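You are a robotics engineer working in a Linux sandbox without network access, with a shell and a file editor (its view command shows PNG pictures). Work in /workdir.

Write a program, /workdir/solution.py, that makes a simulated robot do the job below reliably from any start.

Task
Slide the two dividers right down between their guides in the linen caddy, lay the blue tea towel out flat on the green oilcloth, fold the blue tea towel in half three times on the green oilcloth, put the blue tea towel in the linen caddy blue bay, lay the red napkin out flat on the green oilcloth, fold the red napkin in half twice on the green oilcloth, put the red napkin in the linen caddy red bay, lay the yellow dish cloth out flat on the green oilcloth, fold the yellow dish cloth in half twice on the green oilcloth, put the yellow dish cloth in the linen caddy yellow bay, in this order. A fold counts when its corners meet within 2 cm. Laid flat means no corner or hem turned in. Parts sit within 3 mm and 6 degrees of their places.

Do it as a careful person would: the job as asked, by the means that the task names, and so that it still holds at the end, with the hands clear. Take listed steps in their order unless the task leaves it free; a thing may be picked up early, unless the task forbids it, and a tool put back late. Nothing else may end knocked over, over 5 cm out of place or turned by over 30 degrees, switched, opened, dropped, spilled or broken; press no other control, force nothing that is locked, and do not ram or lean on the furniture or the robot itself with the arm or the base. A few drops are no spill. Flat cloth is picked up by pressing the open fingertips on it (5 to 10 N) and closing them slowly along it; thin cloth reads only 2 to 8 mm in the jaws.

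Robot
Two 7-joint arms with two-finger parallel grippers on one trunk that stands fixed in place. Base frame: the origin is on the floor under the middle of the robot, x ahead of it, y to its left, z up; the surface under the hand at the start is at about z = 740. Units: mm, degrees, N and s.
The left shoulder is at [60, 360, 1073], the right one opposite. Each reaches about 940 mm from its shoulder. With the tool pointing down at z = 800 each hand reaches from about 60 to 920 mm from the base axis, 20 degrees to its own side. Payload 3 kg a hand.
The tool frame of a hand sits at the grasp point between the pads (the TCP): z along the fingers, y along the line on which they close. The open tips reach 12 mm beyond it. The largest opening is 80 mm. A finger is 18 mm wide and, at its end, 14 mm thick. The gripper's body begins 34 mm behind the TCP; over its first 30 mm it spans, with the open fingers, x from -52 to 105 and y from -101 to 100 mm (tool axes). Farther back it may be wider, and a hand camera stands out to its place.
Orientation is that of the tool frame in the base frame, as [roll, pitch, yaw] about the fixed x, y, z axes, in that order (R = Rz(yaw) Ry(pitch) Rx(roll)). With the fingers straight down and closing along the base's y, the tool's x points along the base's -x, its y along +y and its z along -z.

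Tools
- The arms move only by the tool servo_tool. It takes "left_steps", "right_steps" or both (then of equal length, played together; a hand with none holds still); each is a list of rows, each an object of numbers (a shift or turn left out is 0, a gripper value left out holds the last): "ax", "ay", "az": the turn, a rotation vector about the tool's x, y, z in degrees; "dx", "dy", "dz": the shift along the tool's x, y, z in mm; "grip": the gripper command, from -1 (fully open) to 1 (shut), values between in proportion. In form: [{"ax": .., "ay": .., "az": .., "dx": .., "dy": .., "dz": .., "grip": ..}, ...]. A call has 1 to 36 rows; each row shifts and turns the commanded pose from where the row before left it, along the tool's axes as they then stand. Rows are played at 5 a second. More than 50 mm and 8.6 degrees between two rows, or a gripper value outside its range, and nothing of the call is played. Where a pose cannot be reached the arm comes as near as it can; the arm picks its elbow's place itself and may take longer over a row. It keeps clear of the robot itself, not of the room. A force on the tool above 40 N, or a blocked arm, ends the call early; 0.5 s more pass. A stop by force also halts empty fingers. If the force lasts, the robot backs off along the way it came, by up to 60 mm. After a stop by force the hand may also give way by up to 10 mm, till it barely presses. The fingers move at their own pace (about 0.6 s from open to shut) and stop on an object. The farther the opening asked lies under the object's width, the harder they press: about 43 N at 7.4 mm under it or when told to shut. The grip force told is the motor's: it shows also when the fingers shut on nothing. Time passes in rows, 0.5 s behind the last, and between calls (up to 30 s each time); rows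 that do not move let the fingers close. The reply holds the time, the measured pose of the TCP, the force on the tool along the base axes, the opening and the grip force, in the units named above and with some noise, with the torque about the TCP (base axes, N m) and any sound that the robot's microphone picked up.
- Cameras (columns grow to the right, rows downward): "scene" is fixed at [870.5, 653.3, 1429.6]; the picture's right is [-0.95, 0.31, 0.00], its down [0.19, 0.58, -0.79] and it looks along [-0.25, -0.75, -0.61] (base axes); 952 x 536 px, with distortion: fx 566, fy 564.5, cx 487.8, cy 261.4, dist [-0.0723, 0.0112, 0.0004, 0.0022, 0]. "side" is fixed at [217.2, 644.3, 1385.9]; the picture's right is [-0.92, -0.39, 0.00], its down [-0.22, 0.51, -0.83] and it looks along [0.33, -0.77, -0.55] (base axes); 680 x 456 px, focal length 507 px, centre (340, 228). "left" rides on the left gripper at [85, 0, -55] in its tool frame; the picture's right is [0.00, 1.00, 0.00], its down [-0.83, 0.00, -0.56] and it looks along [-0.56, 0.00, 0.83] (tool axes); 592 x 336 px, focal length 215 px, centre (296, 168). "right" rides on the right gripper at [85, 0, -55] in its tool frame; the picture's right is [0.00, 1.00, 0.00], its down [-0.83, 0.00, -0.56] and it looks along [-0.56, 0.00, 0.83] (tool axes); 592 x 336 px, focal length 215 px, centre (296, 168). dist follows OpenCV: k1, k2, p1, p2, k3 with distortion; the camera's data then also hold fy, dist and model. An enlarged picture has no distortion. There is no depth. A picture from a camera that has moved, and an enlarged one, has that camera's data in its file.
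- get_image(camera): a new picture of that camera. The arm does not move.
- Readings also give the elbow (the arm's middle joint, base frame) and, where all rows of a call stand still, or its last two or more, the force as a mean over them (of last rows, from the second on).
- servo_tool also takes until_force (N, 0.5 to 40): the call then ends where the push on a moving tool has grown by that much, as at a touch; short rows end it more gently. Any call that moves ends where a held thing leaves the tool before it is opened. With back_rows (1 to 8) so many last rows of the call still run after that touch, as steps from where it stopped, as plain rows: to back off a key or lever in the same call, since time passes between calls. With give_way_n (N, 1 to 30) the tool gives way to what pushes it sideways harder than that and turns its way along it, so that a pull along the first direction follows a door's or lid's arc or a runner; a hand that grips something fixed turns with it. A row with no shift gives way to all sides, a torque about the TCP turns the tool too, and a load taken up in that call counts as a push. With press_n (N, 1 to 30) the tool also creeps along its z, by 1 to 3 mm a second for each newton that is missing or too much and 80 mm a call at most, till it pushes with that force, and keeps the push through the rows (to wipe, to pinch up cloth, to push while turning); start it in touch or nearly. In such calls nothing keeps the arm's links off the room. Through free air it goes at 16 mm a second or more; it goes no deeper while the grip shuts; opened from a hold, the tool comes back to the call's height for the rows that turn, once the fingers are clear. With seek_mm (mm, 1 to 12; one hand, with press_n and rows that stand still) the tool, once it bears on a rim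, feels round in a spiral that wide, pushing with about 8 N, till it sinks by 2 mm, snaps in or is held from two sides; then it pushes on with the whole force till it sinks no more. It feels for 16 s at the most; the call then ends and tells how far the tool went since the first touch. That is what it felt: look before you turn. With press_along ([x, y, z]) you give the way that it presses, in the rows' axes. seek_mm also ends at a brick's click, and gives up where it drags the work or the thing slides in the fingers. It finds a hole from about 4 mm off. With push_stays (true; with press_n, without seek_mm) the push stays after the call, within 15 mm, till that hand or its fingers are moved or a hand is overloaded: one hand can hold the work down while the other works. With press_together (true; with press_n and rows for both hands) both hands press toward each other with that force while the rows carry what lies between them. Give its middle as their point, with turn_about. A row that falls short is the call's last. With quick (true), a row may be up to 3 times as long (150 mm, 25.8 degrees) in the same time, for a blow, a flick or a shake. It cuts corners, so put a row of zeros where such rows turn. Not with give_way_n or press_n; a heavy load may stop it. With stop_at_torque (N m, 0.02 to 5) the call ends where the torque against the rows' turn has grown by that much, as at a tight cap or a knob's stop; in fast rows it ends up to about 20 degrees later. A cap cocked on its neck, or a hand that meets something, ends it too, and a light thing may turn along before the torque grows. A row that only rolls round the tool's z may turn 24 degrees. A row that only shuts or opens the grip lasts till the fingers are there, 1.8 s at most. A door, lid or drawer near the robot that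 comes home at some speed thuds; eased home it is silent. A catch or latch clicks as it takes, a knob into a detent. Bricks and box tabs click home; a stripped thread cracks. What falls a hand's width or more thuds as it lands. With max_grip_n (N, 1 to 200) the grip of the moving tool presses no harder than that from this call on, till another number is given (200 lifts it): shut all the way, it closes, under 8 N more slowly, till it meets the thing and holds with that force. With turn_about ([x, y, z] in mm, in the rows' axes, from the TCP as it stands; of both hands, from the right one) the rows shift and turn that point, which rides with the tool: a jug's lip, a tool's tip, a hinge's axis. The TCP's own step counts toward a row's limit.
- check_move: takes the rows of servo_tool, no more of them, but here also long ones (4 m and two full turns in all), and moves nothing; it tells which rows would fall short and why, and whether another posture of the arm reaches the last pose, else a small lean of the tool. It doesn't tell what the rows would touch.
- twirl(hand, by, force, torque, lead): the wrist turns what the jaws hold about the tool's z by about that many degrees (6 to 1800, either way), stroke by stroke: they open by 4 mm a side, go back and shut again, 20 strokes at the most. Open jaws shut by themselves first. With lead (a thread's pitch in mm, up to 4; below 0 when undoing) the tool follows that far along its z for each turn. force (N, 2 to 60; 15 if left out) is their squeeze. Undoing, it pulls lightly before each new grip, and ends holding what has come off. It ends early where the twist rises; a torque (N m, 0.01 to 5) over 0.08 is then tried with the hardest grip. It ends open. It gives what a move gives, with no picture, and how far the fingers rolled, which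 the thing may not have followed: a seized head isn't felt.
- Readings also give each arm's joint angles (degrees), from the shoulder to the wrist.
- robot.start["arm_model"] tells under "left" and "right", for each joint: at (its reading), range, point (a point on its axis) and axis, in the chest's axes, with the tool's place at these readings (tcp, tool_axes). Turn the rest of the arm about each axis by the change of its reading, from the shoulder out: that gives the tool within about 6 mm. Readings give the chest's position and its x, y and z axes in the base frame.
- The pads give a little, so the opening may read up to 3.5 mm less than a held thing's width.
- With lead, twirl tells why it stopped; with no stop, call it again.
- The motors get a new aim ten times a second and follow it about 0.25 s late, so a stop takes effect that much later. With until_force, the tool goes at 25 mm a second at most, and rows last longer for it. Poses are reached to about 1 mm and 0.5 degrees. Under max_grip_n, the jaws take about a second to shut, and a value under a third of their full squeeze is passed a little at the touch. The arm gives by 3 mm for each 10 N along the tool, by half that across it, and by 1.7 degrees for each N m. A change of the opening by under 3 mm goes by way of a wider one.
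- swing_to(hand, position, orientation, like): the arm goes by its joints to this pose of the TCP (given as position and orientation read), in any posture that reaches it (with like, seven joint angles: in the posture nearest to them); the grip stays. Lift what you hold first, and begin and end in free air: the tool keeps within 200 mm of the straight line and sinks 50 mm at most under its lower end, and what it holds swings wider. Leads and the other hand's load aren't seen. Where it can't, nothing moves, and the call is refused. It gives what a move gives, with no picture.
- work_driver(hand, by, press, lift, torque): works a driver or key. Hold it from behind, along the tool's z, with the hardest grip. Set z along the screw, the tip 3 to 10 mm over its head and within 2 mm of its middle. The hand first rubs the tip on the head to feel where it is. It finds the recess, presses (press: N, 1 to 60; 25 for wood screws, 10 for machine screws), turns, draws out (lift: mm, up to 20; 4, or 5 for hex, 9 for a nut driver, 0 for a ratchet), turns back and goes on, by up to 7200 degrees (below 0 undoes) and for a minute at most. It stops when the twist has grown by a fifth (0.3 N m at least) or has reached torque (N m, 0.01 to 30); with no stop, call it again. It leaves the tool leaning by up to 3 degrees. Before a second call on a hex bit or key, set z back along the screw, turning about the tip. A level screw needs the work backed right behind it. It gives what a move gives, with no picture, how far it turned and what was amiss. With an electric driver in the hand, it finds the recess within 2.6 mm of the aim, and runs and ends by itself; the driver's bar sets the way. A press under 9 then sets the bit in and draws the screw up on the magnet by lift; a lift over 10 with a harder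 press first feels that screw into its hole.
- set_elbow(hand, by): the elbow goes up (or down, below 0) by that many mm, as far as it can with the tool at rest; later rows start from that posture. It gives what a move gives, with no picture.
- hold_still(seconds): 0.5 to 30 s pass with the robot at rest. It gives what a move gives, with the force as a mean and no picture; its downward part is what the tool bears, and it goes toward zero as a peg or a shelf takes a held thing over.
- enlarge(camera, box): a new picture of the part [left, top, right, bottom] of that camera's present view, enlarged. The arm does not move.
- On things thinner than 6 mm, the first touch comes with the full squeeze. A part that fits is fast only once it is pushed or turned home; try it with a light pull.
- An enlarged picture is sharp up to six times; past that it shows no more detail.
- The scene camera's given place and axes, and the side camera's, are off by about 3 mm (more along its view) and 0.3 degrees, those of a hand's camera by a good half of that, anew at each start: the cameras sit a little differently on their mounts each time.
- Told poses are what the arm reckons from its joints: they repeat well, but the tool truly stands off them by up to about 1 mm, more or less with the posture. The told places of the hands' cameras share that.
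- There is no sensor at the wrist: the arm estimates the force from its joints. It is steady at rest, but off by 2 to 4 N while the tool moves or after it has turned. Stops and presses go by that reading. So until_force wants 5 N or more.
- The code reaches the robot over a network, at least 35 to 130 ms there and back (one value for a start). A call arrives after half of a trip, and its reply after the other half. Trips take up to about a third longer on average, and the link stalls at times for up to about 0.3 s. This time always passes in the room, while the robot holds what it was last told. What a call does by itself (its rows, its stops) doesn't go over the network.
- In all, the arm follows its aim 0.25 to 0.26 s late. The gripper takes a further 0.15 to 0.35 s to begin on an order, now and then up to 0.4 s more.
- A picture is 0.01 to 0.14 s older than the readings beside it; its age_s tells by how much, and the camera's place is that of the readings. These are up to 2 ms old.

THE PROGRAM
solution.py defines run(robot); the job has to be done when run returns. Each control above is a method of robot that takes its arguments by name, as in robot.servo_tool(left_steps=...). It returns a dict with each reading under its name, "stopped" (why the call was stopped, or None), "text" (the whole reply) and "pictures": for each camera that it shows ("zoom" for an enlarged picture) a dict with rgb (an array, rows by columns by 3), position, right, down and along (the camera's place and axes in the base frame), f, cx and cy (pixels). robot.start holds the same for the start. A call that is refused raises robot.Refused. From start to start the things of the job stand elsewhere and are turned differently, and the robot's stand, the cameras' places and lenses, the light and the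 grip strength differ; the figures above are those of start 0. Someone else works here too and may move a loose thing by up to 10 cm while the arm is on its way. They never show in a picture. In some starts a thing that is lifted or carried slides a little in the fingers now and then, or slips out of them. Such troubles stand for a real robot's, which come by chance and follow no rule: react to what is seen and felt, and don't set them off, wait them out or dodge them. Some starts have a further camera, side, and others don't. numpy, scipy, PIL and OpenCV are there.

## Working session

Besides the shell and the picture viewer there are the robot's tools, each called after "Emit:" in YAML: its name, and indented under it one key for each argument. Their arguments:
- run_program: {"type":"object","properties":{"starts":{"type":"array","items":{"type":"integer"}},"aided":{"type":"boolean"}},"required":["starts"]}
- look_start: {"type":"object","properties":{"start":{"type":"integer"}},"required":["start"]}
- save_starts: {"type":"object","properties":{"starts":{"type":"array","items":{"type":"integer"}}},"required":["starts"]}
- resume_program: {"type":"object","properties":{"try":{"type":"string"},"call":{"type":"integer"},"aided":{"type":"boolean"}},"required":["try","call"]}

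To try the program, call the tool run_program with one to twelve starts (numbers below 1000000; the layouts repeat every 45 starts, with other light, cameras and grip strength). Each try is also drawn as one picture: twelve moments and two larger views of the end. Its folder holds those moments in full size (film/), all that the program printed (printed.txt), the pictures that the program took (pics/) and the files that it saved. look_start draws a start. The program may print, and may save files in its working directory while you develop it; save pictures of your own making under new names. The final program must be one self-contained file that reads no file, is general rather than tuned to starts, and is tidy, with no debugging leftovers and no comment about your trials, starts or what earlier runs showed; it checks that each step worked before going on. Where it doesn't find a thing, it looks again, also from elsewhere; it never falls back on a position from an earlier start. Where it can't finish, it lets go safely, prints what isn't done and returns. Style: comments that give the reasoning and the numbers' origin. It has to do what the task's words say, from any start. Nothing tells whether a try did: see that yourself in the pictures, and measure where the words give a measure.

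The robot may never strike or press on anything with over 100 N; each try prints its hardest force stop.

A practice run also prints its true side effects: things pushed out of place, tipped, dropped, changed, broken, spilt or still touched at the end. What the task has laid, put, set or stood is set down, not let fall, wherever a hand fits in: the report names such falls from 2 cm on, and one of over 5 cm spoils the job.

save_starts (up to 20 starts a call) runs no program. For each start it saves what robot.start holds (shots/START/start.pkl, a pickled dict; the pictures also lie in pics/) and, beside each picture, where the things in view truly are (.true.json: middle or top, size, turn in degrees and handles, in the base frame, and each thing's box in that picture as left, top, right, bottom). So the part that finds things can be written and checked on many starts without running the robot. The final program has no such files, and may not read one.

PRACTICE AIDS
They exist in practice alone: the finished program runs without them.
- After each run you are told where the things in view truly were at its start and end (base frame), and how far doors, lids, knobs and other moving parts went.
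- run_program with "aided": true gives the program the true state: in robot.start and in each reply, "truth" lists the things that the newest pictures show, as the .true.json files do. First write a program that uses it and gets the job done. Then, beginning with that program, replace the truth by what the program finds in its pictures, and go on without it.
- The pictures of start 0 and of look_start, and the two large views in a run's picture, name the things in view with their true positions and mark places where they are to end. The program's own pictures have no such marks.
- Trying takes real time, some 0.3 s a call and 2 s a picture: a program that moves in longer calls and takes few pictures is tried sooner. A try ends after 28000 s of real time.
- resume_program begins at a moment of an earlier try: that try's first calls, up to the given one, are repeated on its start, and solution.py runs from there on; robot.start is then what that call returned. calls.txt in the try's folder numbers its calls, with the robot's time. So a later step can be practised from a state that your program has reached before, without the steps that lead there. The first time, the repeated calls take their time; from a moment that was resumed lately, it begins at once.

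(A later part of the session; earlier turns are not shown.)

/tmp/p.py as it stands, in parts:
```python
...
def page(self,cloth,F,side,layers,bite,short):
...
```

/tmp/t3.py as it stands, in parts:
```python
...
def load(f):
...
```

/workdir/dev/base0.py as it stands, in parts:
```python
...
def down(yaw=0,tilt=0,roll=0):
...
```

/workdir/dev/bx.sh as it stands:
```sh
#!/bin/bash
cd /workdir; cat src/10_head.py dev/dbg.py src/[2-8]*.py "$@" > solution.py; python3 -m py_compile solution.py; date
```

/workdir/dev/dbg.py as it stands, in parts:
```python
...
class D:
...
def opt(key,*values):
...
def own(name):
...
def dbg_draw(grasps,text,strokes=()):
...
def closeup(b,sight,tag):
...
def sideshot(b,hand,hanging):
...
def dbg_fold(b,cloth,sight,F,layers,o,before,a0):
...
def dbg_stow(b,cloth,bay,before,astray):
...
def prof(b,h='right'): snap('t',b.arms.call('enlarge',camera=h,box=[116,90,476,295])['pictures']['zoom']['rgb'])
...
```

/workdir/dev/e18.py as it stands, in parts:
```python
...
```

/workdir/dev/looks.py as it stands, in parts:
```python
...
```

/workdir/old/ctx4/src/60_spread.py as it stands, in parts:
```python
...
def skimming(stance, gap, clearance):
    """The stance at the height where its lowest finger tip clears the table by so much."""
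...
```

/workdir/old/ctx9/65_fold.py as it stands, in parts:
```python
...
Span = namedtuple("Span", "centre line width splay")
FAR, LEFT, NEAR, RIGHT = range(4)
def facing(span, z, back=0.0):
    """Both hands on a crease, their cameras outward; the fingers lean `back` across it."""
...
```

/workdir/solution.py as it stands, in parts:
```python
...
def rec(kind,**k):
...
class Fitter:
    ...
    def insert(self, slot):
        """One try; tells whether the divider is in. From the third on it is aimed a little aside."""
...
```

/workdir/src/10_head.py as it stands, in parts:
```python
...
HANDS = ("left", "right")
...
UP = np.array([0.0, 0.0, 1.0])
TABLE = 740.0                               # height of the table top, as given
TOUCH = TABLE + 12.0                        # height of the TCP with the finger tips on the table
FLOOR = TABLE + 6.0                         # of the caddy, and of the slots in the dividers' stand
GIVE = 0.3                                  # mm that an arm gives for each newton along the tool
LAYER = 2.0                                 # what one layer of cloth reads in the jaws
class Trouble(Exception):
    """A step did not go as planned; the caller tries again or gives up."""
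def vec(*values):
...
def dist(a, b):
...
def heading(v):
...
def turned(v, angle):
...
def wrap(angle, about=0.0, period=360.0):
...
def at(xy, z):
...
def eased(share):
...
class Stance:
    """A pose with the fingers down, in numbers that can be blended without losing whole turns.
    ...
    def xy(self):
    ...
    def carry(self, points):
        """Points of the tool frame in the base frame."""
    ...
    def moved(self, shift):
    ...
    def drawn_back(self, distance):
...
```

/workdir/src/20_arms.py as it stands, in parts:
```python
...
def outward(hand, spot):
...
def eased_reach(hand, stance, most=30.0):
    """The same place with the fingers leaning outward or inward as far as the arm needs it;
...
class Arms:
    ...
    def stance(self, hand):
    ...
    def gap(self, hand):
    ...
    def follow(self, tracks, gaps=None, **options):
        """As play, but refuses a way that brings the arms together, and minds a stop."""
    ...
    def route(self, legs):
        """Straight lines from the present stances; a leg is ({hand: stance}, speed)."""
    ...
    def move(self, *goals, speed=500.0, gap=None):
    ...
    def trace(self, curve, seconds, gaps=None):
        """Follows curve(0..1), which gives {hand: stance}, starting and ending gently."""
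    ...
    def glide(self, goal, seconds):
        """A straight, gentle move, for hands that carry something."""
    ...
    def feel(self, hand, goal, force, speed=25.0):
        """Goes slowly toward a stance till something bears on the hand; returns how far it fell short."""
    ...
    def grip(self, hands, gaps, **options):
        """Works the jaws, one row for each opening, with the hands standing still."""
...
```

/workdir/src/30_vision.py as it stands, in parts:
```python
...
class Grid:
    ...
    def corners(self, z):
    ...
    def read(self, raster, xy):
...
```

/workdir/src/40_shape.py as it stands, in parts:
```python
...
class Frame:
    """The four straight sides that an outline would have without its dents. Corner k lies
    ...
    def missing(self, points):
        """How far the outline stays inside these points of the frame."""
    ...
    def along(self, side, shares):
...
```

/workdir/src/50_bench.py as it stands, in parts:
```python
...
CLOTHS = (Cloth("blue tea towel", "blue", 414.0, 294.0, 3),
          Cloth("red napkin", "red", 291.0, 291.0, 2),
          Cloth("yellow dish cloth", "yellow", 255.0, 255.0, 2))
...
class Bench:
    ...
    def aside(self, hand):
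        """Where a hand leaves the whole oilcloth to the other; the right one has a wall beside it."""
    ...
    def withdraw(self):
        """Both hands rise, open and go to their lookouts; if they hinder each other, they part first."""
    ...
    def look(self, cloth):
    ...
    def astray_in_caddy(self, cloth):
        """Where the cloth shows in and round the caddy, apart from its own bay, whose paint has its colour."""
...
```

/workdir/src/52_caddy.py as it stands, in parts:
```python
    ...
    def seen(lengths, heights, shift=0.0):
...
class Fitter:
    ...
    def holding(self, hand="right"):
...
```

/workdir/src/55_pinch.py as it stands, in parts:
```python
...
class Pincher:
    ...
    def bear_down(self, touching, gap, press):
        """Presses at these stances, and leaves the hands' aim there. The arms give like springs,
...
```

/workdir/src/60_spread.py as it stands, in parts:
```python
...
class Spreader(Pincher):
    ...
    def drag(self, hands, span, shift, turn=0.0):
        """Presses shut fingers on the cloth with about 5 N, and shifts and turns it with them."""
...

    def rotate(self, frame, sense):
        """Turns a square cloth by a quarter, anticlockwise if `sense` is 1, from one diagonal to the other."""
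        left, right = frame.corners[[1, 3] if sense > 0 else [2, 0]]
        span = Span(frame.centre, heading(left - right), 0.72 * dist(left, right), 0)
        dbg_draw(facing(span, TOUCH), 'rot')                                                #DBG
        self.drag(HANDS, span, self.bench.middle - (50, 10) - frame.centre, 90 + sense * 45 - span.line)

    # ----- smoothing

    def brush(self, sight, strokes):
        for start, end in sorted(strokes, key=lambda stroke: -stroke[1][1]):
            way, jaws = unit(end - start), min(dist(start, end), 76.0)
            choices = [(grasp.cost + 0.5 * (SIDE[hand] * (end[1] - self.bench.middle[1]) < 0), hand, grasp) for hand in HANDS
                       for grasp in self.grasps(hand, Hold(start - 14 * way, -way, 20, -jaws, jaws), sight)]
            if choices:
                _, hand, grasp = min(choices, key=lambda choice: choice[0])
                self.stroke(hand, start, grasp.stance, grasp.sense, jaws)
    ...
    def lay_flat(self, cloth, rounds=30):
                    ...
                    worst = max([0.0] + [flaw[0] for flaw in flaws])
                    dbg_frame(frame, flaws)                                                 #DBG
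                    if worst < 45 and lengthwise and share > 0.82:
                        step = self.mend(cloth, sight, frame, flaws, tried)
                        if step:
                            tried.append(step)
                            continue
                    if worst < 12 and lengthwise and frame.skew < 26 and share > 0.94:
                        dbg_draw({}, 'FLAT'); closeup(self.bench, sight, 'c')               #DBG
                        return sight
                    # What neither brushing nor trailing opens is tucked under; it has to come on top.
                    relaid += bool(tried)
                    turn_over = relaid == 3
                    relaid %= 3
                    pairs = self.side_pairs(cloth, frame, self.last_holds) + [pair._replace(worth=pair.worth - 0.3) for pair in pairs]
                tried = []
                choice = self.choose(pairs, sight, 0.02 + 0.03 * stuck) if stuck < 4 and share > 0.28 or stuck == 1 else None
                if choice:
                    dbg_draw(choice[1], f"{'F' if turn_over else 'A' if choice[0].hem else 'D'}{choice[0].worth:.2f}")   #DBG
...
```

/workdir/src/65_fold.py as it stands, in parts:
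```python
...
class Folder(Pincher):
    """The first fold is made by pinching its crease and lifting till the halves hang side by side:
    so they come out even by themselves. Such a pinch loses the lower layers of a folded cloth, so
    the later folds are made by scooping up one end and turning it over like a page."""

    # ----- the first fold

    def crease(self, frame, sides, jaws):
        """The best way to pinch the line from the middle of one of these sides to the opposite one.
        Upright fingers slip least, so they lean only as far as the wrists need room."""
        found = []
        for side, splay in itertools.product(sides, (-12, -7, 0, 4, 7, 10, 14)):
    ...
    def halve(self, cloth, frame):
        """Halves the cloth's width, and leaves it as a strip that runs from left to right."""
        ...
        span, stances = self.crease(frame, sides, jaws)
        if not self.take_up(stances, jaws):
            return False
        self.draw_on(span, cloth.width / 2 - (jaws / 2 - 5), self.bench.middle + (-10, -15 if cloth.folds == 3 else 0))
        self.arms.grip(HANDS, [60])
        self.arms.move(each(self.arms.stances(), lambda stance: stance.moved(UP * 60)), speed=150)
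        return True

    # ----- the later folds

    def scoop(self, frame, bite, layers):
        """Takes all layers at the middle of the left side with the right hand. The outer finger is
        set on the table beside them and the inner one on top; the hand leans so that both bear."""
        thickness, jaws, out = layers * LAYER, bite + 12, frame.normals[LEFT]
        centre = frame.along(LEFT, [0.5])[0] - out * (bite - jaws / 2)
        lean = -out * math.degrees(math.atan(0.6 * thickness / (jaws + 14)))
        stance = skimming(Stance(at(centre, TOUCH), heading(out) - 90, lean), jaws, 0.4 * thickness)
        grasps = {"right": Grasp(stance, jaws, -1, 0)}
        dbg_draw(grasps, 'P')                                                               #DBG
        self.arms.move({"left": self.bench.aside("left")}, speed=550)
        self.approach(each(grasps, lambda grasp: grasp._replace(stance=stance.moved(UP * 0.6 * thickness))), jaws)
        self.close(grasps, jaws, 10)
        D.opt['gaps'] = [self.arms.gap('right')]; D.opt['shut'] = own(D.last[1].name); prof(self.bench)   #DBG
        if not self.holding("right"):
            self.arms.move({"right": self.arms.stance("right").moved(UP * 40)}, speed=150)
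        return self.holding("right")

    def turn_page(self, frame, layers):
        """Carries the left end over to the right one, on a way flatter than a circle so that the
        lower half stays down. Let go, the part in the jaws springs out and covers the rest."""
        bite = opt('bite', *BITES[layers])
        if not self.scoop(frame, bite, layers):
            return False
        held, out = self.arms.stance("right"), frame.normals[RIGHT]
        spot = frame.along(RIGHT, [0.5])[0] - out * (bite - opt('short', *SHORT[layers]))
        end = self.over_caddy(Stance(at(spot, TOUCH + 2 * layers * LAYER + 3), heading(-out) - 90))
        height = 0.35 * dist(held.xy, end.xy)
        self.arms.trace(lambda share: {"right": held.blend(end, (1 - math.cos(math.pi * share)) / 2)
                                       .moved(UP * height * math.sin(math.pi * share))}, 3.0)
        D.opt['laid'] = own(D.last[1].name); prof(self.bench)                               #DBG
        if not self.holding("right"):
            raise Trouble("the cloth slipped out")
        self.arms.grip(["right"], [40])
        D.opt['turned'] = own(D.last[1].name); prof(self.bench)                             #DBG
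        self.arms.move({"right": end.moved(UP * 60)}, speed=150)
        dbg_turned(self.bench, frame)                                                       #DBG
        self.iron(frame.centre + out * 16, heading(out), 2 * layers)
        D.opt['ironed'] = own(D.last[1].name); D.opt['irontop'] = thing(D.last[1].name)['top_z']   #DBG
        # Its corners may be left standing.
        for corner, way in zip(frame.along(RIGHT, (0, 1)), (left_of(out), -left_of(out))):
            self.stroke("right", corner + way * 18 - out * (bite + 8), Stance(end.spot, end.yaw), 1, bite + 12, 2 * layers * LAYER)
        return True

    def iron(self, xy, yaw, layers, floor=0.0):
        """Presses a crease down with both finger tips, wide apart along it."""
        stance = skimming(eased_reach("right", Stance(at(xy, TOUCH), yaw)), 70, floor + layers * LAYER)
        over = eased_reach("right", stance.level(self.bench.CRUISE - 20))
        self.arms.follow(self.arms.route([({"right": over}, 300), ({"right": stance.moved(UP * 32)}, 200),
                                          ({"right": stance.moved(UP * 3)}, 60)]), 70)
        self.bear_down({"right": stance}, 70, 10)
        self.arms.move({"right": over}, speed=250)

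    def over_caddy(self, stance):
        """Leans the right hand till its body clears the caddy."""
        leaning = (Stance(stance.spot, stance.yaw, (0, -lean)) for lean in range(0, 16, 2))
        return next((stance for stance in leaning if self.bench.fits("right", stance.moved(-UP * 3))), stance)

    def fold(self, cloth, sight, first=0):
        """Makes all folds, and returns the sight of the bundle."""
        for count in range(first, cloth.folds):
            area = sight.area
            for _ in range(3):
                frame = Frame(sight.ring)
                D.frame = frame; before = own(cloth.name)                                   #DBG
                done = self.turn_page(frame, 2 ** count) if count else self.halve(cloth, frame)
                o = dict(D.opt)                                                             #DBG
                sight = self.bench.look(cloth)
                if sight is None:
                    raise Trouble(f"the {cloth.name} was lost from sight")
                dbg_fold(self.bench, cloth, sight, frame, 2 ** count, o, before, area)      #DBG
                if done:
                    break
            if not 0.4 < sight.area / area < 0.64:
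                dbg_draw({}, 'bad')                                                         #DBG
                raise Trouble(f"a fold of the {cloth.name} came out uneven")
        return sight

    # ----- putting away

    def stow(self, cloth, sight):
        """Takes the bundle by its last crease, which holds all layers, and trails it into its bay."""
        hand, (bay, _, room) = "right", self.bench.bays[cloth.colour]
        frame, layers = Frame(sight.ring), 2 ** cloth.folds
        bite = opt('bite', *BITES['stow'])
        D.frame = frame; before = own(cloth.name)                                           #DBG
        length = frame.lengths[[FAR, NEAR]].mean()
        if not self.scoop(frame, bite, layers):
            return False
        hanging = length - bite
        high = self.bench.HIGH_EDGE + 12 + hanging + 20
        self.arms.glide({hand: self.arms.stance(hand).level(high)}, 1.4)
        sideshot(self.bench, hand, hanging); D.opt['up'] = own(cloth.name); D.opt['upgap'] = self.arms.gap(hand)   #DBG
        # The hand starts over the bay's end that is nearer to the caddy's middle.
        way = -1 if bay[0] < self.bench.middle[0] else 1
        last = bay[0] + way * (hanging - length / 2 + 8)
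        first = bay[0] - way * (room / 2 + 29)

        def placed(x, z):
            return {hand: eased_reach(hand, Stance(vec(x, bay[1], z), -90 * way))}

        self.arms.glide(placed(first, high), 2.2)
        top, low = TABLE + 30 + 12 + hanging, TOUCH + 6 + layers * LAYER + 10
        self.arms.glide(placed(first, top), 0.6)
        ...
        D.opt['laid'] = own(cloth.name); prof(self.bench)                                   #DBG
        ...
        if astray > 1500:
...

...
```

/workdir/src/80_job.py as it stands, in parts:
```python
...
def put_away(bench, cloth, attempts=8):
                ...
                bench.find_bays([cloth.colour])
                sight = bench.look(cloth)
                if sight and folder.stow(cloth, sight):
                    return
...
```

```bash
cd /workdir && cat runs/063_start2/log.txt | cut -c1-200 | sed 's/^\[[^]]*\] //'; python3 dev/looks.py 063 333 '*' 2
```

```text
look 1 0.51 own [[493,-232,746],[494,-233,741],[493,23,741],[492,15,747]] open 0.51 top 752.0
bear ['z2.5 lack0.5 f2.2']
slid 90.00042302910441 -0.00042302910441094355 -2.6 own [[592,-183,746],[592,-182,741],[340,-179,731],[345,-180,748]] open 0.51 top 753.0
2.9 own [[592,-183,746],[592,-182,741],[355,-171,775],[374,-170,783]] open 0.49 top 783.0
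0.28 21 0.35 0.3 [[-16, -19, 3], [7, -22, 14]]
0.28 21 0.35 0.5 [[-17, -19, 3], [7, -21, 14]]
0.28 21 0.35 0.7 [[-16, -19, 3], [7, -22, 14]]
0.28 21 0.35 0.85 [[-16, -18, 5], [8, -20, 14]]
0.28 40 0.35 0.3 [[-17, -17, -4], [2, -21, 16]]
0.28 40 0.35 0.5 [[-17, -19, -3], [2, -22, 16]]
0.28 40 0.35 0.7 [[-17, -17, -4], [2, -22, 16]]
0.28 40 0.35 0.85 [[-17, -17, -1], [4, -21, 15]]
0.28 0 0.35 0.3 [[-10, -24, 9], [12, -20, 10]]
0.28 0 0.35 0.5 [[-15, -18, 9], [12, -20, 10]]
0.28 0 0.35 0.7 [[-15, -19, 8], [11, -21, 10]]
0.28 0 0.35 0.85 [[-14, -19, 9], [12, -20, 10]]
own [[593,-182,746],[593,-182,741],[342,-179,730],[341,-182,746]] open 0.51 top 749.0
elbow right [7.3, 18.5, -0.2, 85.8, 2.7, 98.4, 6.7]
look 7 0.49 own [[593,-182,746],[593,-182,741],[342,-179,730],[341,-182,746]] open 0.51 top 749.0
bear ['z2.4 lack0.6 f7.0']
slid 0.2916981251275672 89.7083018748724 -2.700000000000023 own [[592,-182,746],[592,-182,741],[342,-180,729],[340,-182,746]] open 0.51 top 749.0
1.7 own [[591,-183,747],[591,-183,741],[340,-172,754],[399,-183,746]] open 0.47 top 771.0
0.5 40 0.35 0.3 [[-27, -36, -29], [16, -42, -74]]
0.5 40 0.35 0.5 [[-14, -57, -14], [-20, -23, -78]]
0.5 40 0.35 0.7 [[-8, -60, -9], [-43, -21, -58]]
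0.5 40 0.35 0.85 [[-10, -60, -8], [-59, -17, -41]]
0.5 21 0.35 0.3 [[-36, -29, -26], [33, -19, -79]]
0.5 21 0.35 0.5 [[-30, -45, -20], [-26, -21, -88]]
0.5 21 0.35 0.7 [[-14, -59, -8], [-55, -22, -64]]
0.5 21 0.35 0.85 [[-11, -62, -5], [-69, -22, -41]]
0.5 21 0.25 0.3 [[-21, -55, -14], [36, -14, -62]]
0.5 21 0.25 0.5 [[-18, -57, -11], [-17, -16, -70]]
0.5 21 0.25 0.7 [[-12, -60, -7], [-63, -17, -51]]
0.5 21 0.25 0.85 [[-10, -62, -5], [-72, -19, -33]]
0.5 21 0.48 0.3 [[-31, -29, -26], [39, -12, -94]]
0.5 21 0.48 0.5 [[-29, -33, -26], [-6, 7, -116]]
0.5 21 0.48 0.7 [[-15, -53, -8], [-57, 7, -93]]
0.5 21 0.48 0.85 [[-12, -59, -5], [-82, 7, -60]]
own [[591,-183,747],[591,-183,741],[339,-169,732],[456,-112,744]] open 0.47 top 777.0
```

View /workdir/view/a.png

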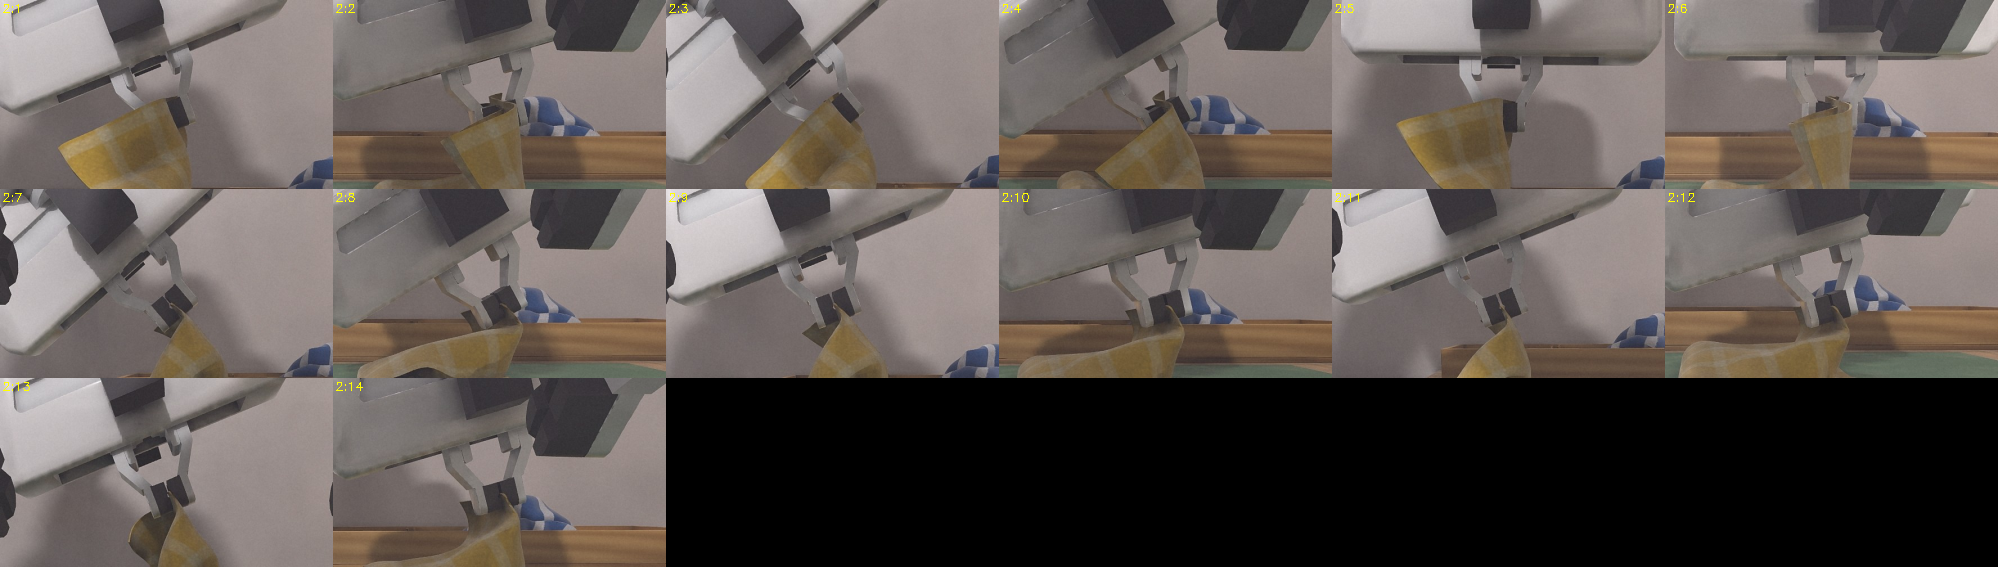

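```bash
cd /workdir && cat > /tmp/t.py <<'E'
import sys,json,glob; sys.path.insert(0,'/workdir')
from solution import *
lay={}
for f in glob.glob('shots/*/*scene*.true.json')+glob.glob('shots/*/pics/*scene*.true.json'):
    t=json.load(open(f)); t=t if isinstance(t,list) else t.get('things',t); d={x['name']:x for x in t}
    if 'divider stand' in d:
        s=d['divider stand']; o=d['green oilcloth']; O=np.array(o.get('top',o.get('centre'))[:2]); lay[int(f.split('/')[1])%45]=(O,np.array(s['centre'][:2])-O,s.get('size'),s.get('turn_deg',s.get('turn')))
for k,(O,s,size,turn) in sorted(lay.items(),key=lambda x:x[1][1][0])[:16]: print(k,O,s,size,turn)
print(len(lay))
class R: start={}
for d in sorted(glob.glob('runs/058_start*')):
    L=[json.loads(l) for l in open(d+'/rec.jsonl')] if os.path.exists(d+'/rec.jsonl') else []
    for i,r in enumerate(L):
        if r['kind']=='redo' and 'reach' in r['why']:
            f=[x for x in L[:i] if x['kind']=='frame'][-1]; O=lay[int(d.split('start')[1])%45][0]; print(d[-8:],O,np.round(np.array(f['corners'])-O).astype(int).tolist())
E
python3 /tmp/t.py; grep -h "bay blue" runs/058_start99/log.txt | head -2
```

```text
[9 t=8 r=9] bay blue [ 373.7 -446.5] 0.0 135.0 174.0 1.0
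[271 t=390 r=891] bay blue [ 375.2 -445.5] 0.0 137.0 174.0 0.99Traceback (most recent call last):
  File "/tmp/t.py", line 7, in <module>
    s=d['divider stand']; o=d['green oilcloth']; O=np.array(o.get('top',o.get('centre'))[:2]); lay[int(f.split('/')[1])%45]=(O,np.array(s['centre'][:2])-O,s.get('size'),s.get('turn_deg',s.get('turn')))
                            ~^^^^^^^^^^^^^^^^^^
KeyError: 'green oilcloth'
```

```bash
cd /workdir && sed -i "s/if 'divider stand' in d:/if 'divider stand' in d and 'green oilcloth' in d:/; s/\*scene\*.true/*.true/g" /tmp/t.py && python3 /tmp/t.py
```

```text
10 [571. -90.] [ 235. -128.] [100.0, 90.0, 20.0] None
39 [571. -90.] [238. -34.] [100.0, 90.0, 20.0] None
19 [471. -90.] [238.   7.] [100.0, 90.0, 20.0] None
21 [521. -90.] [239. -82.] [100.0, 90.0, 20.0] None
43 [471. -90.] [242. -48.] [100.0, 90.0, 20.0] None
1 [521. -40.] [244. -62.] [100.0, 90.0, 20.0] None
4 [ 521. -140.] [245. -15.] [100.0, 90.0, 20.0] None
33 [571. -90.] [248. -98.] [100.0, 90.0, 20.0] None
9 [471. -90.] [253.   9.] [100.0, 90.0, 20.0] None
11 [571. -90.] [253. -92.] [100.0, 90.0, 20.0] None
6 [571. -90.] [257. -95.] [100.0, 90.0, 20.0] None
7 [ 521. -140.] [ 258. -135.] [100.0, 90.0, 20.0] None
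22 [571. -40.] [ 259. -107.] [100.0, 90.0, 20.0] None
44 [571. -90.] [260.  22.] [100.0, 90.0, 20.0] None
25 [571. -90.] [ 263. -116.] [100.0, 90.0, 20.0] None
2 [571. -90.] [265. -64.] [100.0, 90.0, 20.0] None
36
start109 [471. -90.] [[144, -241], [145, 169], [-152, 169], [-152, -245]]
start109 [471. -90.] [[144, -242], [146, 169], [-151, 168], [-151, -245]]
start119 [521. -40.] [[148, -239], [139, 172], [-154, 163], [-150, -246]]
start119 [521. -40.] [[149, -239], [139, 171], [-154, 162], [-149, -246]]
_start91 [521. -40.] [[141, -249], [144, 156], [-152, 160], [-154, -249]]
_start91 [521. -40.] [[141, -249], [144, 156], [-152, 160], [-154, -249]]
_start93 [571. -90.] [[152, -237], [150, 167], [-145, 175], [-144, -236]]
_start93 [571. -90.] [[152, -237], [150, 167], [-145, 175], [-144, -236]]
_start94 [ 521. -140.] [[143, -245], [148, 163], [-146, 173], [-149, -233]]
_start94 [ 521. -140.] [[143, -245], [148, 163], [-146, 172], [-149, -233]]
_start97 [ 521. -140.] [[144, -250], [146, 158], [-149, 162], [-150, -247]]
_start97 [ 521. -140.] [[145, -250], [147, 159], [-149, 163], [-150, -247]]
```

```bash
cd /workdir && python3 - <<'E'
s=open('src/65_fold.py').read()
head=s[:s.index('    # ----- the later folds')]
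head=head.replace("the later folds are made by scooping up one end and turning it over like a page.","for the later folds one end is slid over the table's edge, clamped flat and turned like a page.")
new='''    # ----- the later folds

    def lane(self, length):
        """The y along which a stack of this length is handled: well in the right hand's reach, and
        to the left of the stand if it would reach that."""
        middle, stand = self.bench.middle, self.bench.stand
        y = max(middle[1], -50.0)
        if self.bench.table_edge + length > stand[0] - 75:
            y = max(y, min(stand[1] + 150, middle[1] + 155))
        return y

    def slide(self, frame, side, share, layers):
        """Presses both finger tips on the stack, and turns and slides it till one side stands out
        over the table's edge. All layers follow. Returns where the hold, that share along the
        side, then lies, and how far the stack reaches from there."""
        normal, length = frame.normals[side], (frame.lengths[side - 1] + frame.lengths[side - 3]) / 2
        hold = frame.along(side, [share])[0]
        hold = hold - normal * min(frame.missing([hold])[0], 8)
        reach = (hold - frame.along((side + 2) % 4, [1 - share])[0]) @ normal
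        turn = wrap(180 - heading(normal), 30)
        offset = turned(hold - frame.centre, turn)
        goal = vec(self.bench.table_edge - OVERHANG - offset[0], self.lane(length))
        # It turns where its corners sweep clear of the stand, the caddy and the other cloths.
        pivot = frame.centre
        if abs(turn) > 30:
            pivot = vec(min(pivot[0], self.bench.middle[0] + 175 - dist(frame.corners[0], pivot)), self.bench.middle[1] - 5)
        jaws = min(80.0, frame.lengths.min() - 42)
        yaw = wrap(heading(normal), heading(outward("right", pivot)) + 35 - turn / 2, 90)

        def touching(xy, angle):
            return skimming(eased_reach("right", Stance(at(xy, TOUCH), yaw + angle)), jaws, 0.75 * layers * LAYER)

        start = touching(frame.centre, 0)
        dbg_draw({'right': start}, 'slide')                                                 #DBG
        self.arms.follow(self.arms.route([({"right": start.moved(UP * 90), "left": self.bench.aside("left")}, 550),
                                          ({"right": start.moved(UP * 30)}, 300), ({"right": start}, 80)]), jaws)
        self.bear_down({"right": start}, jaws, 7)
        depth = UP * (self.arms.stance("right").spot[2] - start.spot[2] - GIVE * 7)
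        steps = np.linspace(0, 1, 2 + int(max(abs(turn) / 13, dist(pivot, frame.centre) / 25)))[1:]
        track = [touching(frame.centre + (pivot - frame.centre) * step, turn * step) for step in eased(steps)]
        track += [touching(pivot + (goal - pivot) * step, turn) for step in eased(np.linspace(0, 1, 4 + int(dist(goal, pivot) / 30))[1:])]
        self.arms.follow({"right": [stance.moved(depth) for stance in track + track[-1:]]}, jaws)
        D.opt.update(slid=own(D.last[1].name), edge=self.bench.table_edge, hold=goal + offset, reach=reach)   #DBG
        return goal + offset, reach

    @staticmethod
    def tipped(tips, pitch):
        """The right hand with the middle between its finger tips here, and its jaws along x."""
        return Stance(tips, 90, (pitch, 0)).drawn_back(12)

    def clamp(self, hem, layers):
        """The lower finger goes down beside the table's edge and lifts the overhanging hems on its
        pad; then the upper one comes down on them. Nothing buckles, so no layer shifts. At a steeper
        pitch than 21 degrees, the hand's body would meet the plate on which the arms stand."""
        pitch, thickness = 21.0, layers * LAYER
        across = vec(math.cos(math.radians(pitch)), 0, math.sin(math.radians(pitch)))

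        def lower_tip(x, z, gap=80.0):
            return self.tipped(vec(self.bench.table_edge + x, hem[1], TABLE + z) + across * gap / 2, pitch)

        low, high = opt('low', -13), opt('high', *HIGH) + thickness
        entry = lower_tip(-OVERHANG - 6, low)
        self.arms.follow(self.arms.route([({"right": stance}, speed) for stance, speed in (
            (self.arms.stance("right").moved(UP * 45), 200), (entry.drawn_back(70), 300), (entry, 100),
            (lower_tip(-10, low), 40), (lower_tip(-5, 1), 40), (lower_tip(0, high), 40))]), 80)
        prof(self.bench)                                                                    #DBG
        gaps = [66, 54, 42, 30, 20, 10, 0, 0, 0]
        self.arms.follow({"right": [lower_tip(0, high, max(gap + 8, thickness)) for gap in gaps]}, gaps)
        D.opt['gaps'] = [self.arms.gap('right')]; D.opt['shut'] = own(D.last[1].name); prof(self.bench)   #DBG
        if self.arms.gap("right") > LEAST[layers]:
            return True
        self.arms.grip(["right"], [60])
        self.arms.move({"right": self.arms.stance("right").moved(vec(-15, 0, 60))}, speed=150)
        return False

    def turn_page(self, frame, layers):
        """Carries one end over to the other, on a way flatter than a circle so that the lower half
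        stays down. Loose corners would flop over, so the strip is held close to them."""
        side = LEFT if frame.lengths[FAR] > frame.lengths[LEFT] else NEAR
        hem, reach = self.slide(frame, side, opt('share', *SHARE[layers]), layers)
        if not self.clamp(hem, layers):
            return False
        start = self.arms.stance("right").carry([0, 0, 12])
        end = vec(hem[0] + reach - opt('short', *SHORT[layers]), hem[1], TABLE + 14 + 2 * layers * LAYER)
        rise = 0.35 * dist(start, end)
        self.arms.trace(lambda share: {"right": eased_reach("right", self.tipped(
            start + (end - start) * (1 - math.cos(math.pi * share)) / 2 + UP * rise * math.sin(math.pi * share),
            np.interp(share, (0, 0.6, 1), (21, 15, -12))))}, 2.6)
        D.opt['laid'] = own(D.last[1].name); prof(self.bench)                               #DBG
        if not self.holding("right"):
            raise Trouble("the cloth slipped out")
        # The finger on the far side gives way, and the other sweeps the end down.
        held = self.arms.stance("right")
        self.arms.follow({"right": [held.moved(vec(x, 0, z)) for x, z in ((6, 1), (14, 3), (22, 4), (26, 4), (40, 2), (54, 2), (58, 30), (58, 60))]},
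                         [14, 30, 44, 50, 50, 50, 50, 50])
        D.opt['turned'] = own(D.last[1].name)                                               #DBG
        return True

    def bring_in(self, cloth):
        """Slides a stack that stands out over the table's edge back to where all of it is seen."""
        sight = self.bench.look(cloth)
        if sight and sight.ring[:, 0].min() < self.bench.table_edge + 5:
            start = skimming(eased_reach("right", Stance(at(sight.grid.xy[sight.mask].mean(0), TOUCH))), 60, LAYER)
            self.arms.move({"right": start.moved(UP * 90), "left": self.bench.aside("left")}, {"right": start.moved(UP * 35)}, gap=60)
            self.arms.feel("right", start, 6)
            self.arms.glide({"right": self.arms.stance("right").moved(vec(60, 0, -1.5))}, 1.0)
            sight = self.bench.look(cloth)
        if sight is None:
            raise Trouble(f"the {cloth.name} was lost from sight")
        return sight

    def fold(self, cloth, sight, first=0):
        """Makes all folds, and returns the sight of the bundle."""
        for count in range(first, cloth.folds):
            area = sight.area
            for _ in range(3):
                frame = Frame(sight.ring)
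                D.frame = frame; before = own(cloth.name)                                   #DBG
                done = self.turn_page(frame, 2 ** count) if count else self.halve(cloth, frame)
                o = dict(D.opt)                                                             #DBG
                sight = self.bring_in(cloth)
                dbg_fold(self.bench, cloth, sight, frame, 2 ** count, o, before, area)      #DBG
                if done:
                    break
            if not 0.4 < sight.area / area < 0.64:
                dbg_draw({}, 'bad')                                                         #DBG
                raise Trouble(f"a fold of the {cloth.name} came out uneven")
        return sight

    # ----- putting away

    def stow(self, cloth, sight):
        """Takes the bundle by its hems, which keeps its corners together, sets the crease down at the
        bay's far end and lays the rest back from there."""
        (bay, _, room), layers = self.bench.bays[cloth.colour], 2 ** cloth.folds
        frame = Frame(sight.ring)
        D.frame = frame; before = own(cloth.name)                                           #DBG
        share = opt('share', *SHARE['stow'])
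        hem, length = self.slide(frame, FAR, share, layers)
        if not self.clamp(hem, layers):
            return False
        y = bay[1] + (0.5 - share) * frame.lengths[FAR]
        # The hanging bundle is 35 to 45 mm thick, and a bay 20 mm longer than its paint.
        first = bay[0] + min(length / 2 + 3, room / 2 - 16)
        last, high, low = first - length + 36, self.bench.HIGH_EDGE + length + 10, FLOOR + 20 + layers * LAYER

        def placed(x, y, z):
            return {"right": eased_reach("right", self.tipped(vec(x, y, z), 0))}

        self.arms.glide(placed(hem[0] + 110, hem[1], high), 1.6)
        sideshot(self.bench, 'right', length); D.opt['up'] = own(cloth.name); D.opt['upgap'] = self.arms.gap('right')   #DBG
        self.arms.glide(placed(first, y, high), 2.0)
        top = FLOOR + length - 12
        self.arms.glide(placed(first, y, top + 8), 1.0)
        self.arms.trace(lambda share: placed(first + (last - first) * math.sin(share * math.pi / 2), y, low + (top - low)
                                             * math.cos(share * math.pi / 2) * (1 - 0.3 * math.sin(share * math.pi))), 1.8)
        D.opt['laid'] = own(cloth.name); prof(self.bench)                                   #DBG
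        if not self.holding("right"):
            raise Trouble("the cloth slipped out")
        held = self.arms.stance("right")
        self.arms.follow({"right": [eased_reach("right", held.moved(UP * z)) for z in (0, 0, 0, 0, 15, 40, 70)]}, 44)
        astray = self.bench.astray_in_caddy(cloth)[1].sum()
        dbg_stow(self.bench, cloth, bay, before, astray)                                    #DBG
        if astray > 1500:
            raise Trouble(f"the {cloth.name} hangs out of its bay")
        return True

OVERHANG = 19.0; HIGH=(4,10); LEAST={2:2.2,4:2.6,8:3}; SHARE = {2: (0.72,), 4: (0.5,), 'stow': (0.3,0.42)}; SHORT = {2: (24,), 4: (30,)}
'''
open('src/65_fold.py','w').write(head+new)

s=open('src/60_spread.py').read()
s=s.replace('''                        dbg_draw({}, 'FLAT'); closeup(self.bench, sight, 'c')               #DBG
                        return sight
''','''                        if tried.count("centre") < 2 and self.centre(frame):
                            tried.append("centre")
                            continue
                        dbg_draw({}, 'FLAT'); closeup(self.bench, sight, 'c')               #DBG
                        return sight
''')
s=s.replace('''    # ----- smoothing
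''','''    def centre(self, frame):
        """Slides a cloth that comes close to the oilcloth's rim to its middle. Tells whether it did."""
        if (np.abs(frame.corners - self.bench.middle) < self.bench.half - (4, 12)).all():
            return False
        span = Span(frame.centre, wrap(heading(frame.normals[LEFT]), 90), 230, 0)
        dbg_draw(facing(span, TOUCH), 'centre')                                             #DBG
        self.drag(HANDS, span, self.bench.middle - (15, 0) - frame.centre, 90 - span.line)
        return True

    # ----- smoothing
''')
open('src/60_spread.py','w').write(s)
s=open('src/80_job.py').read()
s=s.replace("sight = bench.look(cloth)\n                if sight and folder.stow(cloth, sight):","if folder.stow(cloth, folder.bring_in(cloth)):")
open('src/80_job.py','w').write(s)
E
grep -n "def insert" -A48 src/52_caddy.py; grep -n "stand" src/52_caddy.py | head -30; grep -h "act shove" -B1 runs/058_start*/log.txt | grep -c shove; grep -c "act shove" runs/058_start*/log.txt; grep "act " runs/058_start109/log.txt | head -30 | cut -c1-70
```

```text
299:    def insert(self, slot):
300-        """One try; tells whether the divider is in. From the third on it is aimed a little aside."""
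301-        slot, goal = self.aim(slot)
302-        aside = (0, 0, 0.6, -0.6, 1.1, -1.1)[self.misses % 6]
303-        if not self.slide_in(goal.moved(aside * left_of(toward(goal.yaw)))):
304-            self.misses += 1
305-            return False
306-        self.arms.grip(["right"], [30])
307-        if not self.seated(slot):
308-            return False
309-        self.filled.append(slot)
310-        return True
311-
312-    # ----- after a miss or a slip
313-
314-    def evidence(self, picture):
315-        """See stray_in. Known wood: the caddy but for its paints, the stand and the dividers in them."""
316-        bench, bays = self.bench, sorted(self.bench.bays.values(), key=lambda bay: bay.centre[0])
317-        yaw = bench.slots()[0].yaw - 90
318-        first, last = (bay.centre + way * toward(yaw) * bay.length / 2 for bay, way in ((bays[0], -1), (bays[-1], 1)))
319-        middle, half = (first + last) / 2, vec(dist(first, last) / 2, PAINT_HALF)
320-        paint = np.any([picture.silhouette(block(at(bay.centre, FLOOR), (bay.length / 2 - 4, PAINT_HALF - 4, 0), yaw)) for bay in bays], axis=0)
321-        paint &= picture.silhouette(block(at(middle, FLOOR + 40), at(half + 2, 0), yaw))
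322-        known = picture.silhouette(block(at(middle, TABLE + 23), at(half + RIM + 5, 24), yaw)) & ~paint
323-        for slot in self.filled:
324-            known |= picture.silhouette(block(at(slot.xy, FLOOR + 23), (PLATE_HALF, 7, 25), slot.yaw))
325-        known |= picture.silhouette(block(at(bench.stand, TABLE + 10), (52, 62, 12), heading(self.across)))
326-        if not self.filled:
327-            known |= picture.silhouette(block(at(bench.stand - self.across, FLOOR + 23), (9, PLATE_HALF + 8, 26), heading(self.across)))
328-        # Beyond the table's near edge, the caddy and the oilcloth's left edge are other things.
329-        low, high = vec(bench.table_edge + 5, middle[1] - 130), vec(bench.table_edge + 800, bench.middle[1] + 140)
330-        known |= ~picture.silhouette(block(at((low + high) / 2, TABLE), at((high - low) / 2, 0)))
331-        on_green = picture.silhouette(block(at(bench.middle, TABLE), at(bench.half - 5, 0)))
332-        values = 2 * woodiness(picture, bench.white["right"], on_green & ~known) - 1
333-        return np.where(known, np.minimum(values, 0), values)
334-
335-    def find_stray(self, last_seen):
336-        """Looks from two sides at the place where the hand was, then all along its way."""
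337-        caddy = np.mean([bay.centre for bay in self.bench.bays.values()], axis=0)
338-        places = [last_seen, self.bench.stand, (self.bench.stand + caddy) / 2, caddy, self.bench.middle - (100, 30)]
339-        low, high = caddy - (200, 0), self.bench.middle + (330, 60)
340-        for _ in range(7):
341-            place, pictures = np.clip(places.pop(0), low, high), []
342-            for shift in ((-75, 0), (75, 40)):
343-                self.go(eased_reach("right", viewpoint(place + shift, 340, 90)), gap=80)
344-                self.arms.raise_elbow("right")
345-                pictures.append(self.bench.zoom("right", Grid(place, (250, 160), 10).corners(FLOOR + 20)))
346-            pose = stray_in(pictures, [self.evidence(picture) for picture in pictures])
347-            if pose is not None:
6:PLATE_HALF, PLATE_THICK, PLATE_TOP = 93.0, 6.0, FLOOR + 46.0    # a divider, standing on the floor
11:    of a band round the outline does. The stand hides the middle of the lower edge."""
40:    """The dividers that stand in a picture, at places that allowed(xy) accepts."""
119:    """Moves the dividers from their stand into the caddy, with the right hand. The guides leave
123:    GRIP = PLATE_TOP - 10.0                 # height of the TCP on a divider that stands
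129:        self.drawn = np.zeros(2)            # how far the stand has been drawn from its place
130:        self.across = np.zeros(2)           # from the nearer divider to the stand's middle
131:        self.astray = False                 # a divider has left the stand and is not yet in its slot
146:    # ----- out of the stand
149:        """The dividers that still stand outside the caddy, the nearest first."""
153:        for place in places if self.bench.stand is None else [self.bench.stand] + places:
179:        """If the farther divider is out of an upright hand's reach, the stand is drawn nearer by
198:        """Draws a divider out of the stand; `back` is the shift that first returns the stand."""
211:        """Takes the farther divider first, so that the nearer one can put the stand back."""
216:            self.bench.stand = plates[0].xy + self.across
221:                    self.bench.stand, self.drawn = place + self.across, self.drawn + place - plates[0].xy
223:            self.drawn, self.bench.stand = self.drawn + shift, self.bench.stand + shift
224:        raise Trouble("the stand does not come nearer")
229:        """The legs that take a hand straight up, slowly for the depth of the stand's slots."""
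286:        off if it stands beside its guides, or 24 mm too high; the camera's error makes up to 3 mm."""
315:        """See stray_in. Known wood: the caddy but for its paints, the stand and the dividers in them."""
325:        known |= picture.silhouette(block(at(bench.stand, TABLE + 10), (52, 62, 12), heading(self.across)))
327:            known |= picture.silhouette(block(at(bench.stand - self.across, FLOOR + 23), (9, PLATE_HALF + 8, 26), heading(self.across)))
338:        places = [last_seen, self.bench.stand, (self.bench.stand + caddy) / 2, caddy, self.bench.middle - (100, 30)]
358:        stand; one that lay flat is passed to the left hand, which can stand it up."""
51
runs/058_start103/log.txt:0
runs/058_start108/log.txt:3
runs/058_start109/log.txt:7
runs/058_start117/log.txt:0
runs/058_start119/log.txt:10
runs/058_start90/log.txt:1
runs/058_start91/log.txt:5
runs/058_start93/log.txt:6
runs/058_start94/log.txt:10
runs/058_start95/log.txt:1
runs/058_start97/log.txt:8
runs/058_start99/log.txt:0
[47 t=55 r=79] act shove  
[55 t=66 r=98] act shove  
[62 t=75 r=117] act drape  
[78 t=100 r=193] act D0.39  
[97 t=132 r=304] act A1.00  
[111 t=155 r=359] act in  
[118 t=165 r=375] act crimp [6.2 3.6 0.5 1.3] [23.  6.  5.  4.]
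[129 t=181 r=401] act brush [0.3 4.5 0.4 1. ] [17.  7.  6.  6.]
[132 t=182 r=403] act A1.38 [2.2 4.9 0.1 0.9] [19.  7.  6.  6.]
[148 t=209 r=474] act A1.47  [2. 0. 7. 7.]
[162 t=235 r=536] act in  
[168 t=244 r=550] act FLAT [0.4 2.8 0.4 0.2] [5. 5. 3. 4.]
[174 t=246 r=555] act FLAT [0.7 2.6 0.4 0.3] [5. 6. 2. 4.]
[195 t=269 r=588] act drape  
[210 t=291 r=662] act shove  
[217 t=301 r=689] act shove  
[224 t=313 r=720] act shove  
[234 t=325 r=757] act drape  
[250 t=350 r=859] act shove  
[257 t=360 r=889] act shove  
[264 t=371 r=916] act drape  
[282 t=394 r=988] act drape  
[298 t=421 r=1062] act A0.41  
[315 t=448 r=1147] act A0.72  
[330 t=474 r=1216] act A0.87  
[345 t=498 r=1281] act D0.55  
[361 t=527 r=1350] act A0.93  
[381 t=562 r=1436] act A1.00  
[398 t=591 r=1501] act A1.49  [17.  0.  5.  5.]
[411 t=613 r=1547] act in  
```

```bash
cd /workdir && cp /tmp/b.py /tmp/b_arc.py && cat > /tmp/b.py <<'E'
O=(571,-90)
def body(b,a,sp,fo):
    cloth=CLOTHS[2]; b.bays['yellow'],b.bays['blue']=b.bays['blue']._replace(length=150),b.bays['yellow']; b.stand=vec(836,-154)
    s=b.look(cloth); s=fo.fold(cloth,s,1); fo.stow(cloth,s); b.withdraw()
E
dev/bx.sh dev/e18.py /tmp/b.py; sed -n 226,298p src/52_caddy.py; sed -n 405,445p src/52_caddy.py
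```

```text
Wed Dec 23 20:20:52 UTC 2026
    # ----- into the caddy

    def lifting(self, hand="right"):
        """The legs that take a hand straight up, slowly for the depth of the stand's slots."""
        now = self.arms.stance(hand)
        top = max(now.spot[2] + 30, self.GRIP + 75)
        return [({hand: now.moved(UP * 24)}, 80), ({hand: eased_reach(hand, now.level(top))}, 200)]

    def aim(self, slot):
        """Measures a slot anew, and gives the stance that puts the held divider in it. The slot is the
        middle of the bare strip between two paints, seen from both sides since the divider would hide it."""
        along, across = at(toward(slot.yaw), 0), at(left_of(toward(slot.yaw)), 0)
        middle, held, strip = at(slot.xy, FLOOR), [], []
        for side in (1, -1):
            view = self.astride(slot).level(self.HOVER).moved(20 * along + side * 35 * across)
            legs = self.lifting() + [({"right": view.moved(UP * 28)}, 350)] if side > 0 else []
            dbg_drop(self, legs, view)                                                      #DBG
            self.arms.follow(self.arms.route(legs + [({"right": view}, 200)]))
            picture = self.bench.zoom("right", None)
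            snap('a', picture.rgb)                                                          #DBG
            hand = self.arms.stance("right")
            tool_x, tool_y = hand.axes.T[:2]
            top = hand.carry([0, 0, self.GRIP - PLATE_TOP])
            (inner, _), (outer, width) = (stripe_at(picture, top + a * tool_x, top + b * tool_x, tool_y, PLATE_THICK, 2.9)
                                          for a, b in ((22, 42), (50, 70)))
            # The outline ends at the lower corner.
            end = outer + tool_x * (PLATE_HALF - self.OFFSET - 60) + UP * (FLOOR - PLATE_TOP)
            end += tool_x * edge_at(picture, end + np.outer(np.linspace(-1.5, 1.5, 9), tool_y), tool_x, 9)
            held.append([(point - hand.spot) @ hand.axes[:, :2] for point in (outer, inner, end)])
            (near, bare), (far, _) = (stripe_at(picture, middle + a * along, middle + b * along, across, STRIP, 7)
                                      for a, b in ((-80, -35), (-10, 35)))
            end = middle - along * PAINT_HALF
            end += along * edge_at(picture, end - side * np.outer(np.linspace(15, 45, 30), across), along, 5.5)
            strip.append([near[:2], far[:2], end[:2]])
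            say('aim', side, np.round(held[-1], 2).tolist(), f'w{width:.2f} bare{bare:.2f}', np.round(strip[-1], 2).tolist())   #DBG
            # Nearer to the camera, the top edge looks wider: by a fifth if it has tilted by 8 degrees.
            if abs(width / PLATE_THICK - 1) > 0.2 or abs(bare - STRIP) > 2:
                raise Trouble("the divider or the caddy has shifted")
        # Seen from above, the tool's frame at a yaw of 0 is the base frame with x reversed.
        (own, own_way), (place, way) = (self.midpoint(*np.mean(points, axis=0) * flip, half)
                                        for points, flip, half in ((held, (-1, 1), PLATE_HALF), (strip, 1, PAINT_HALF)))
        yaw = heading(way) - heading(own_way)
        return Plate(place, heading(way)), Stance(at(place - turned(own, yaw), self.GRIP), yaw)

    @staticmethod
    def midpoint(near, far, end, half):
        """The middle and direction of a line through near and far that begins abreast of `end`."""
        way = unit(far - near)
        return near + way * ((end - near) @ way + half), way

    def slide_in(self, goal):
        """Lowers the divider till it bears, and tells whether that was the floor. With one end on
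        a guide it swivels in the jaws, and stops 15 to 18 mm too high."""
        self.go(goal.moved(UP * 47), goal.moved(UP * 41), speed=120)
        short = self.arms.feel("right", goal.moved(-UP * 6), 8, 20) - 6
        say(' down', self.arms.stance("right").spot - goal.spot, self.arms.stance("right").yaw - goal.yaw, self.arms.gap('right'))   #DBG
        return short < 10 and self.holding()

    def seated(self, slot):
        """Seen aslant, a divider hides the paint behind it up to its top edge. That is found 13 mm
        off if it stands beside its guides, or 24 mm too high; the camera's error makes up to 3 mm."""
        along, across = at(toward(slot.yaw), 0), at(left_of(toward(slot.yaw)), 0)
        self.go(self.astride(slot).moved(UP * 47), self.astride(slot).moved(UP * 47 + 30 * along + 50 * across), speed=200)
        picture = self.bench.zoom("right", None)
        snap('a', picture.rgb)                                                              #DBG
        steps = np.linspace(-12, 12, 49)
        points = at(slot.xy, PLATE_TOP) + np.linspace(-60, 30, 90)[:, None, None] * along + (steps[:, None] - PLATE_THICK / 2) * across
        colours = picture.sample(points)[0].reshape(3, 30, -1, 3).mean(1)
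        paint = np.any(list(painted(tint(colours) - self.bench.white["right"]).values()), axis=0)
        offs = np.ptp(steps) * (paint.mean(1) - 0.5)
        say('seated', np.round(offs, 1))                                                    #DBG
        return np.abs(offs).max() < 6

            self.arms.grip(["right"], [66])

    def free_hands(self):
        """What a hand still holds is stood on the near part of the oilcloth; pressed down there, it
        swivels level. Returns where the divider was last."""
        carrier = next((hand for hand in HANDS if self.arms.loaded(hand)), None)
        place = self.arms.stance("right").xy
        for hand in HANDS:
            if hand != carrier and self.arms.stance(hand).spot[2] < TABLE + 200:
                self.arms.move({hand: eased_reach(hand, self.arms.stance(hand).drawn_back(70))}, speed=200)
        if carrier:
            place = self.bench.middle - (self.bench.half[0] - 55, 0)
            self.arms.move({OTHER[carrier]: self.bench.aside(OTHER[carrier])})
            over = Stance(at(place + (0, 55 if carrier == "left" else -self.OFFSET), self.GRIP + 75), -90 * SIDE[carrier])
            self.arms.follow(self.arms.route(self.lifting(carrier) + [({carrier: over}, 300), ({carrier: over.level(TABLE + 70)}, 200)]))
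            self.arms.feel(carrier, over.level(TOUCH), 10)
            self.arms.grip([carrier], np.linspace(self.arms.gap(carrier), min(80, self.arms.gap(carrier) + 30), 4))
            self.arms.move({carrier: over}, speed=150)
        if dist(self.arms.stance("left").spot, self.bench.aside("left").spot) > 10:
            self.arms.move({"left": self.bench.aside("left")}, gap=80)
        if carrier:
            self.bench.find_bays()
        return place

    def fit_both(self):
        for number in (1, 0):
            self.astray, self.misses = False, 0
            for _ in range(14):
                try:
                    last_seen = self.free_hands()
                    if not self.astray:
                        self.fetch(number + 1)
                    elif not self.retrieve(last_seen):
                        continue
                    if self.insert(self.bench.slots()[number]):
                        break
                except Trouble as trouble:
                    say('FIT', trouble)                                                     #DBG
            else:
                self.free_hands()
                raise Trouble("a divider could not be put in")
```

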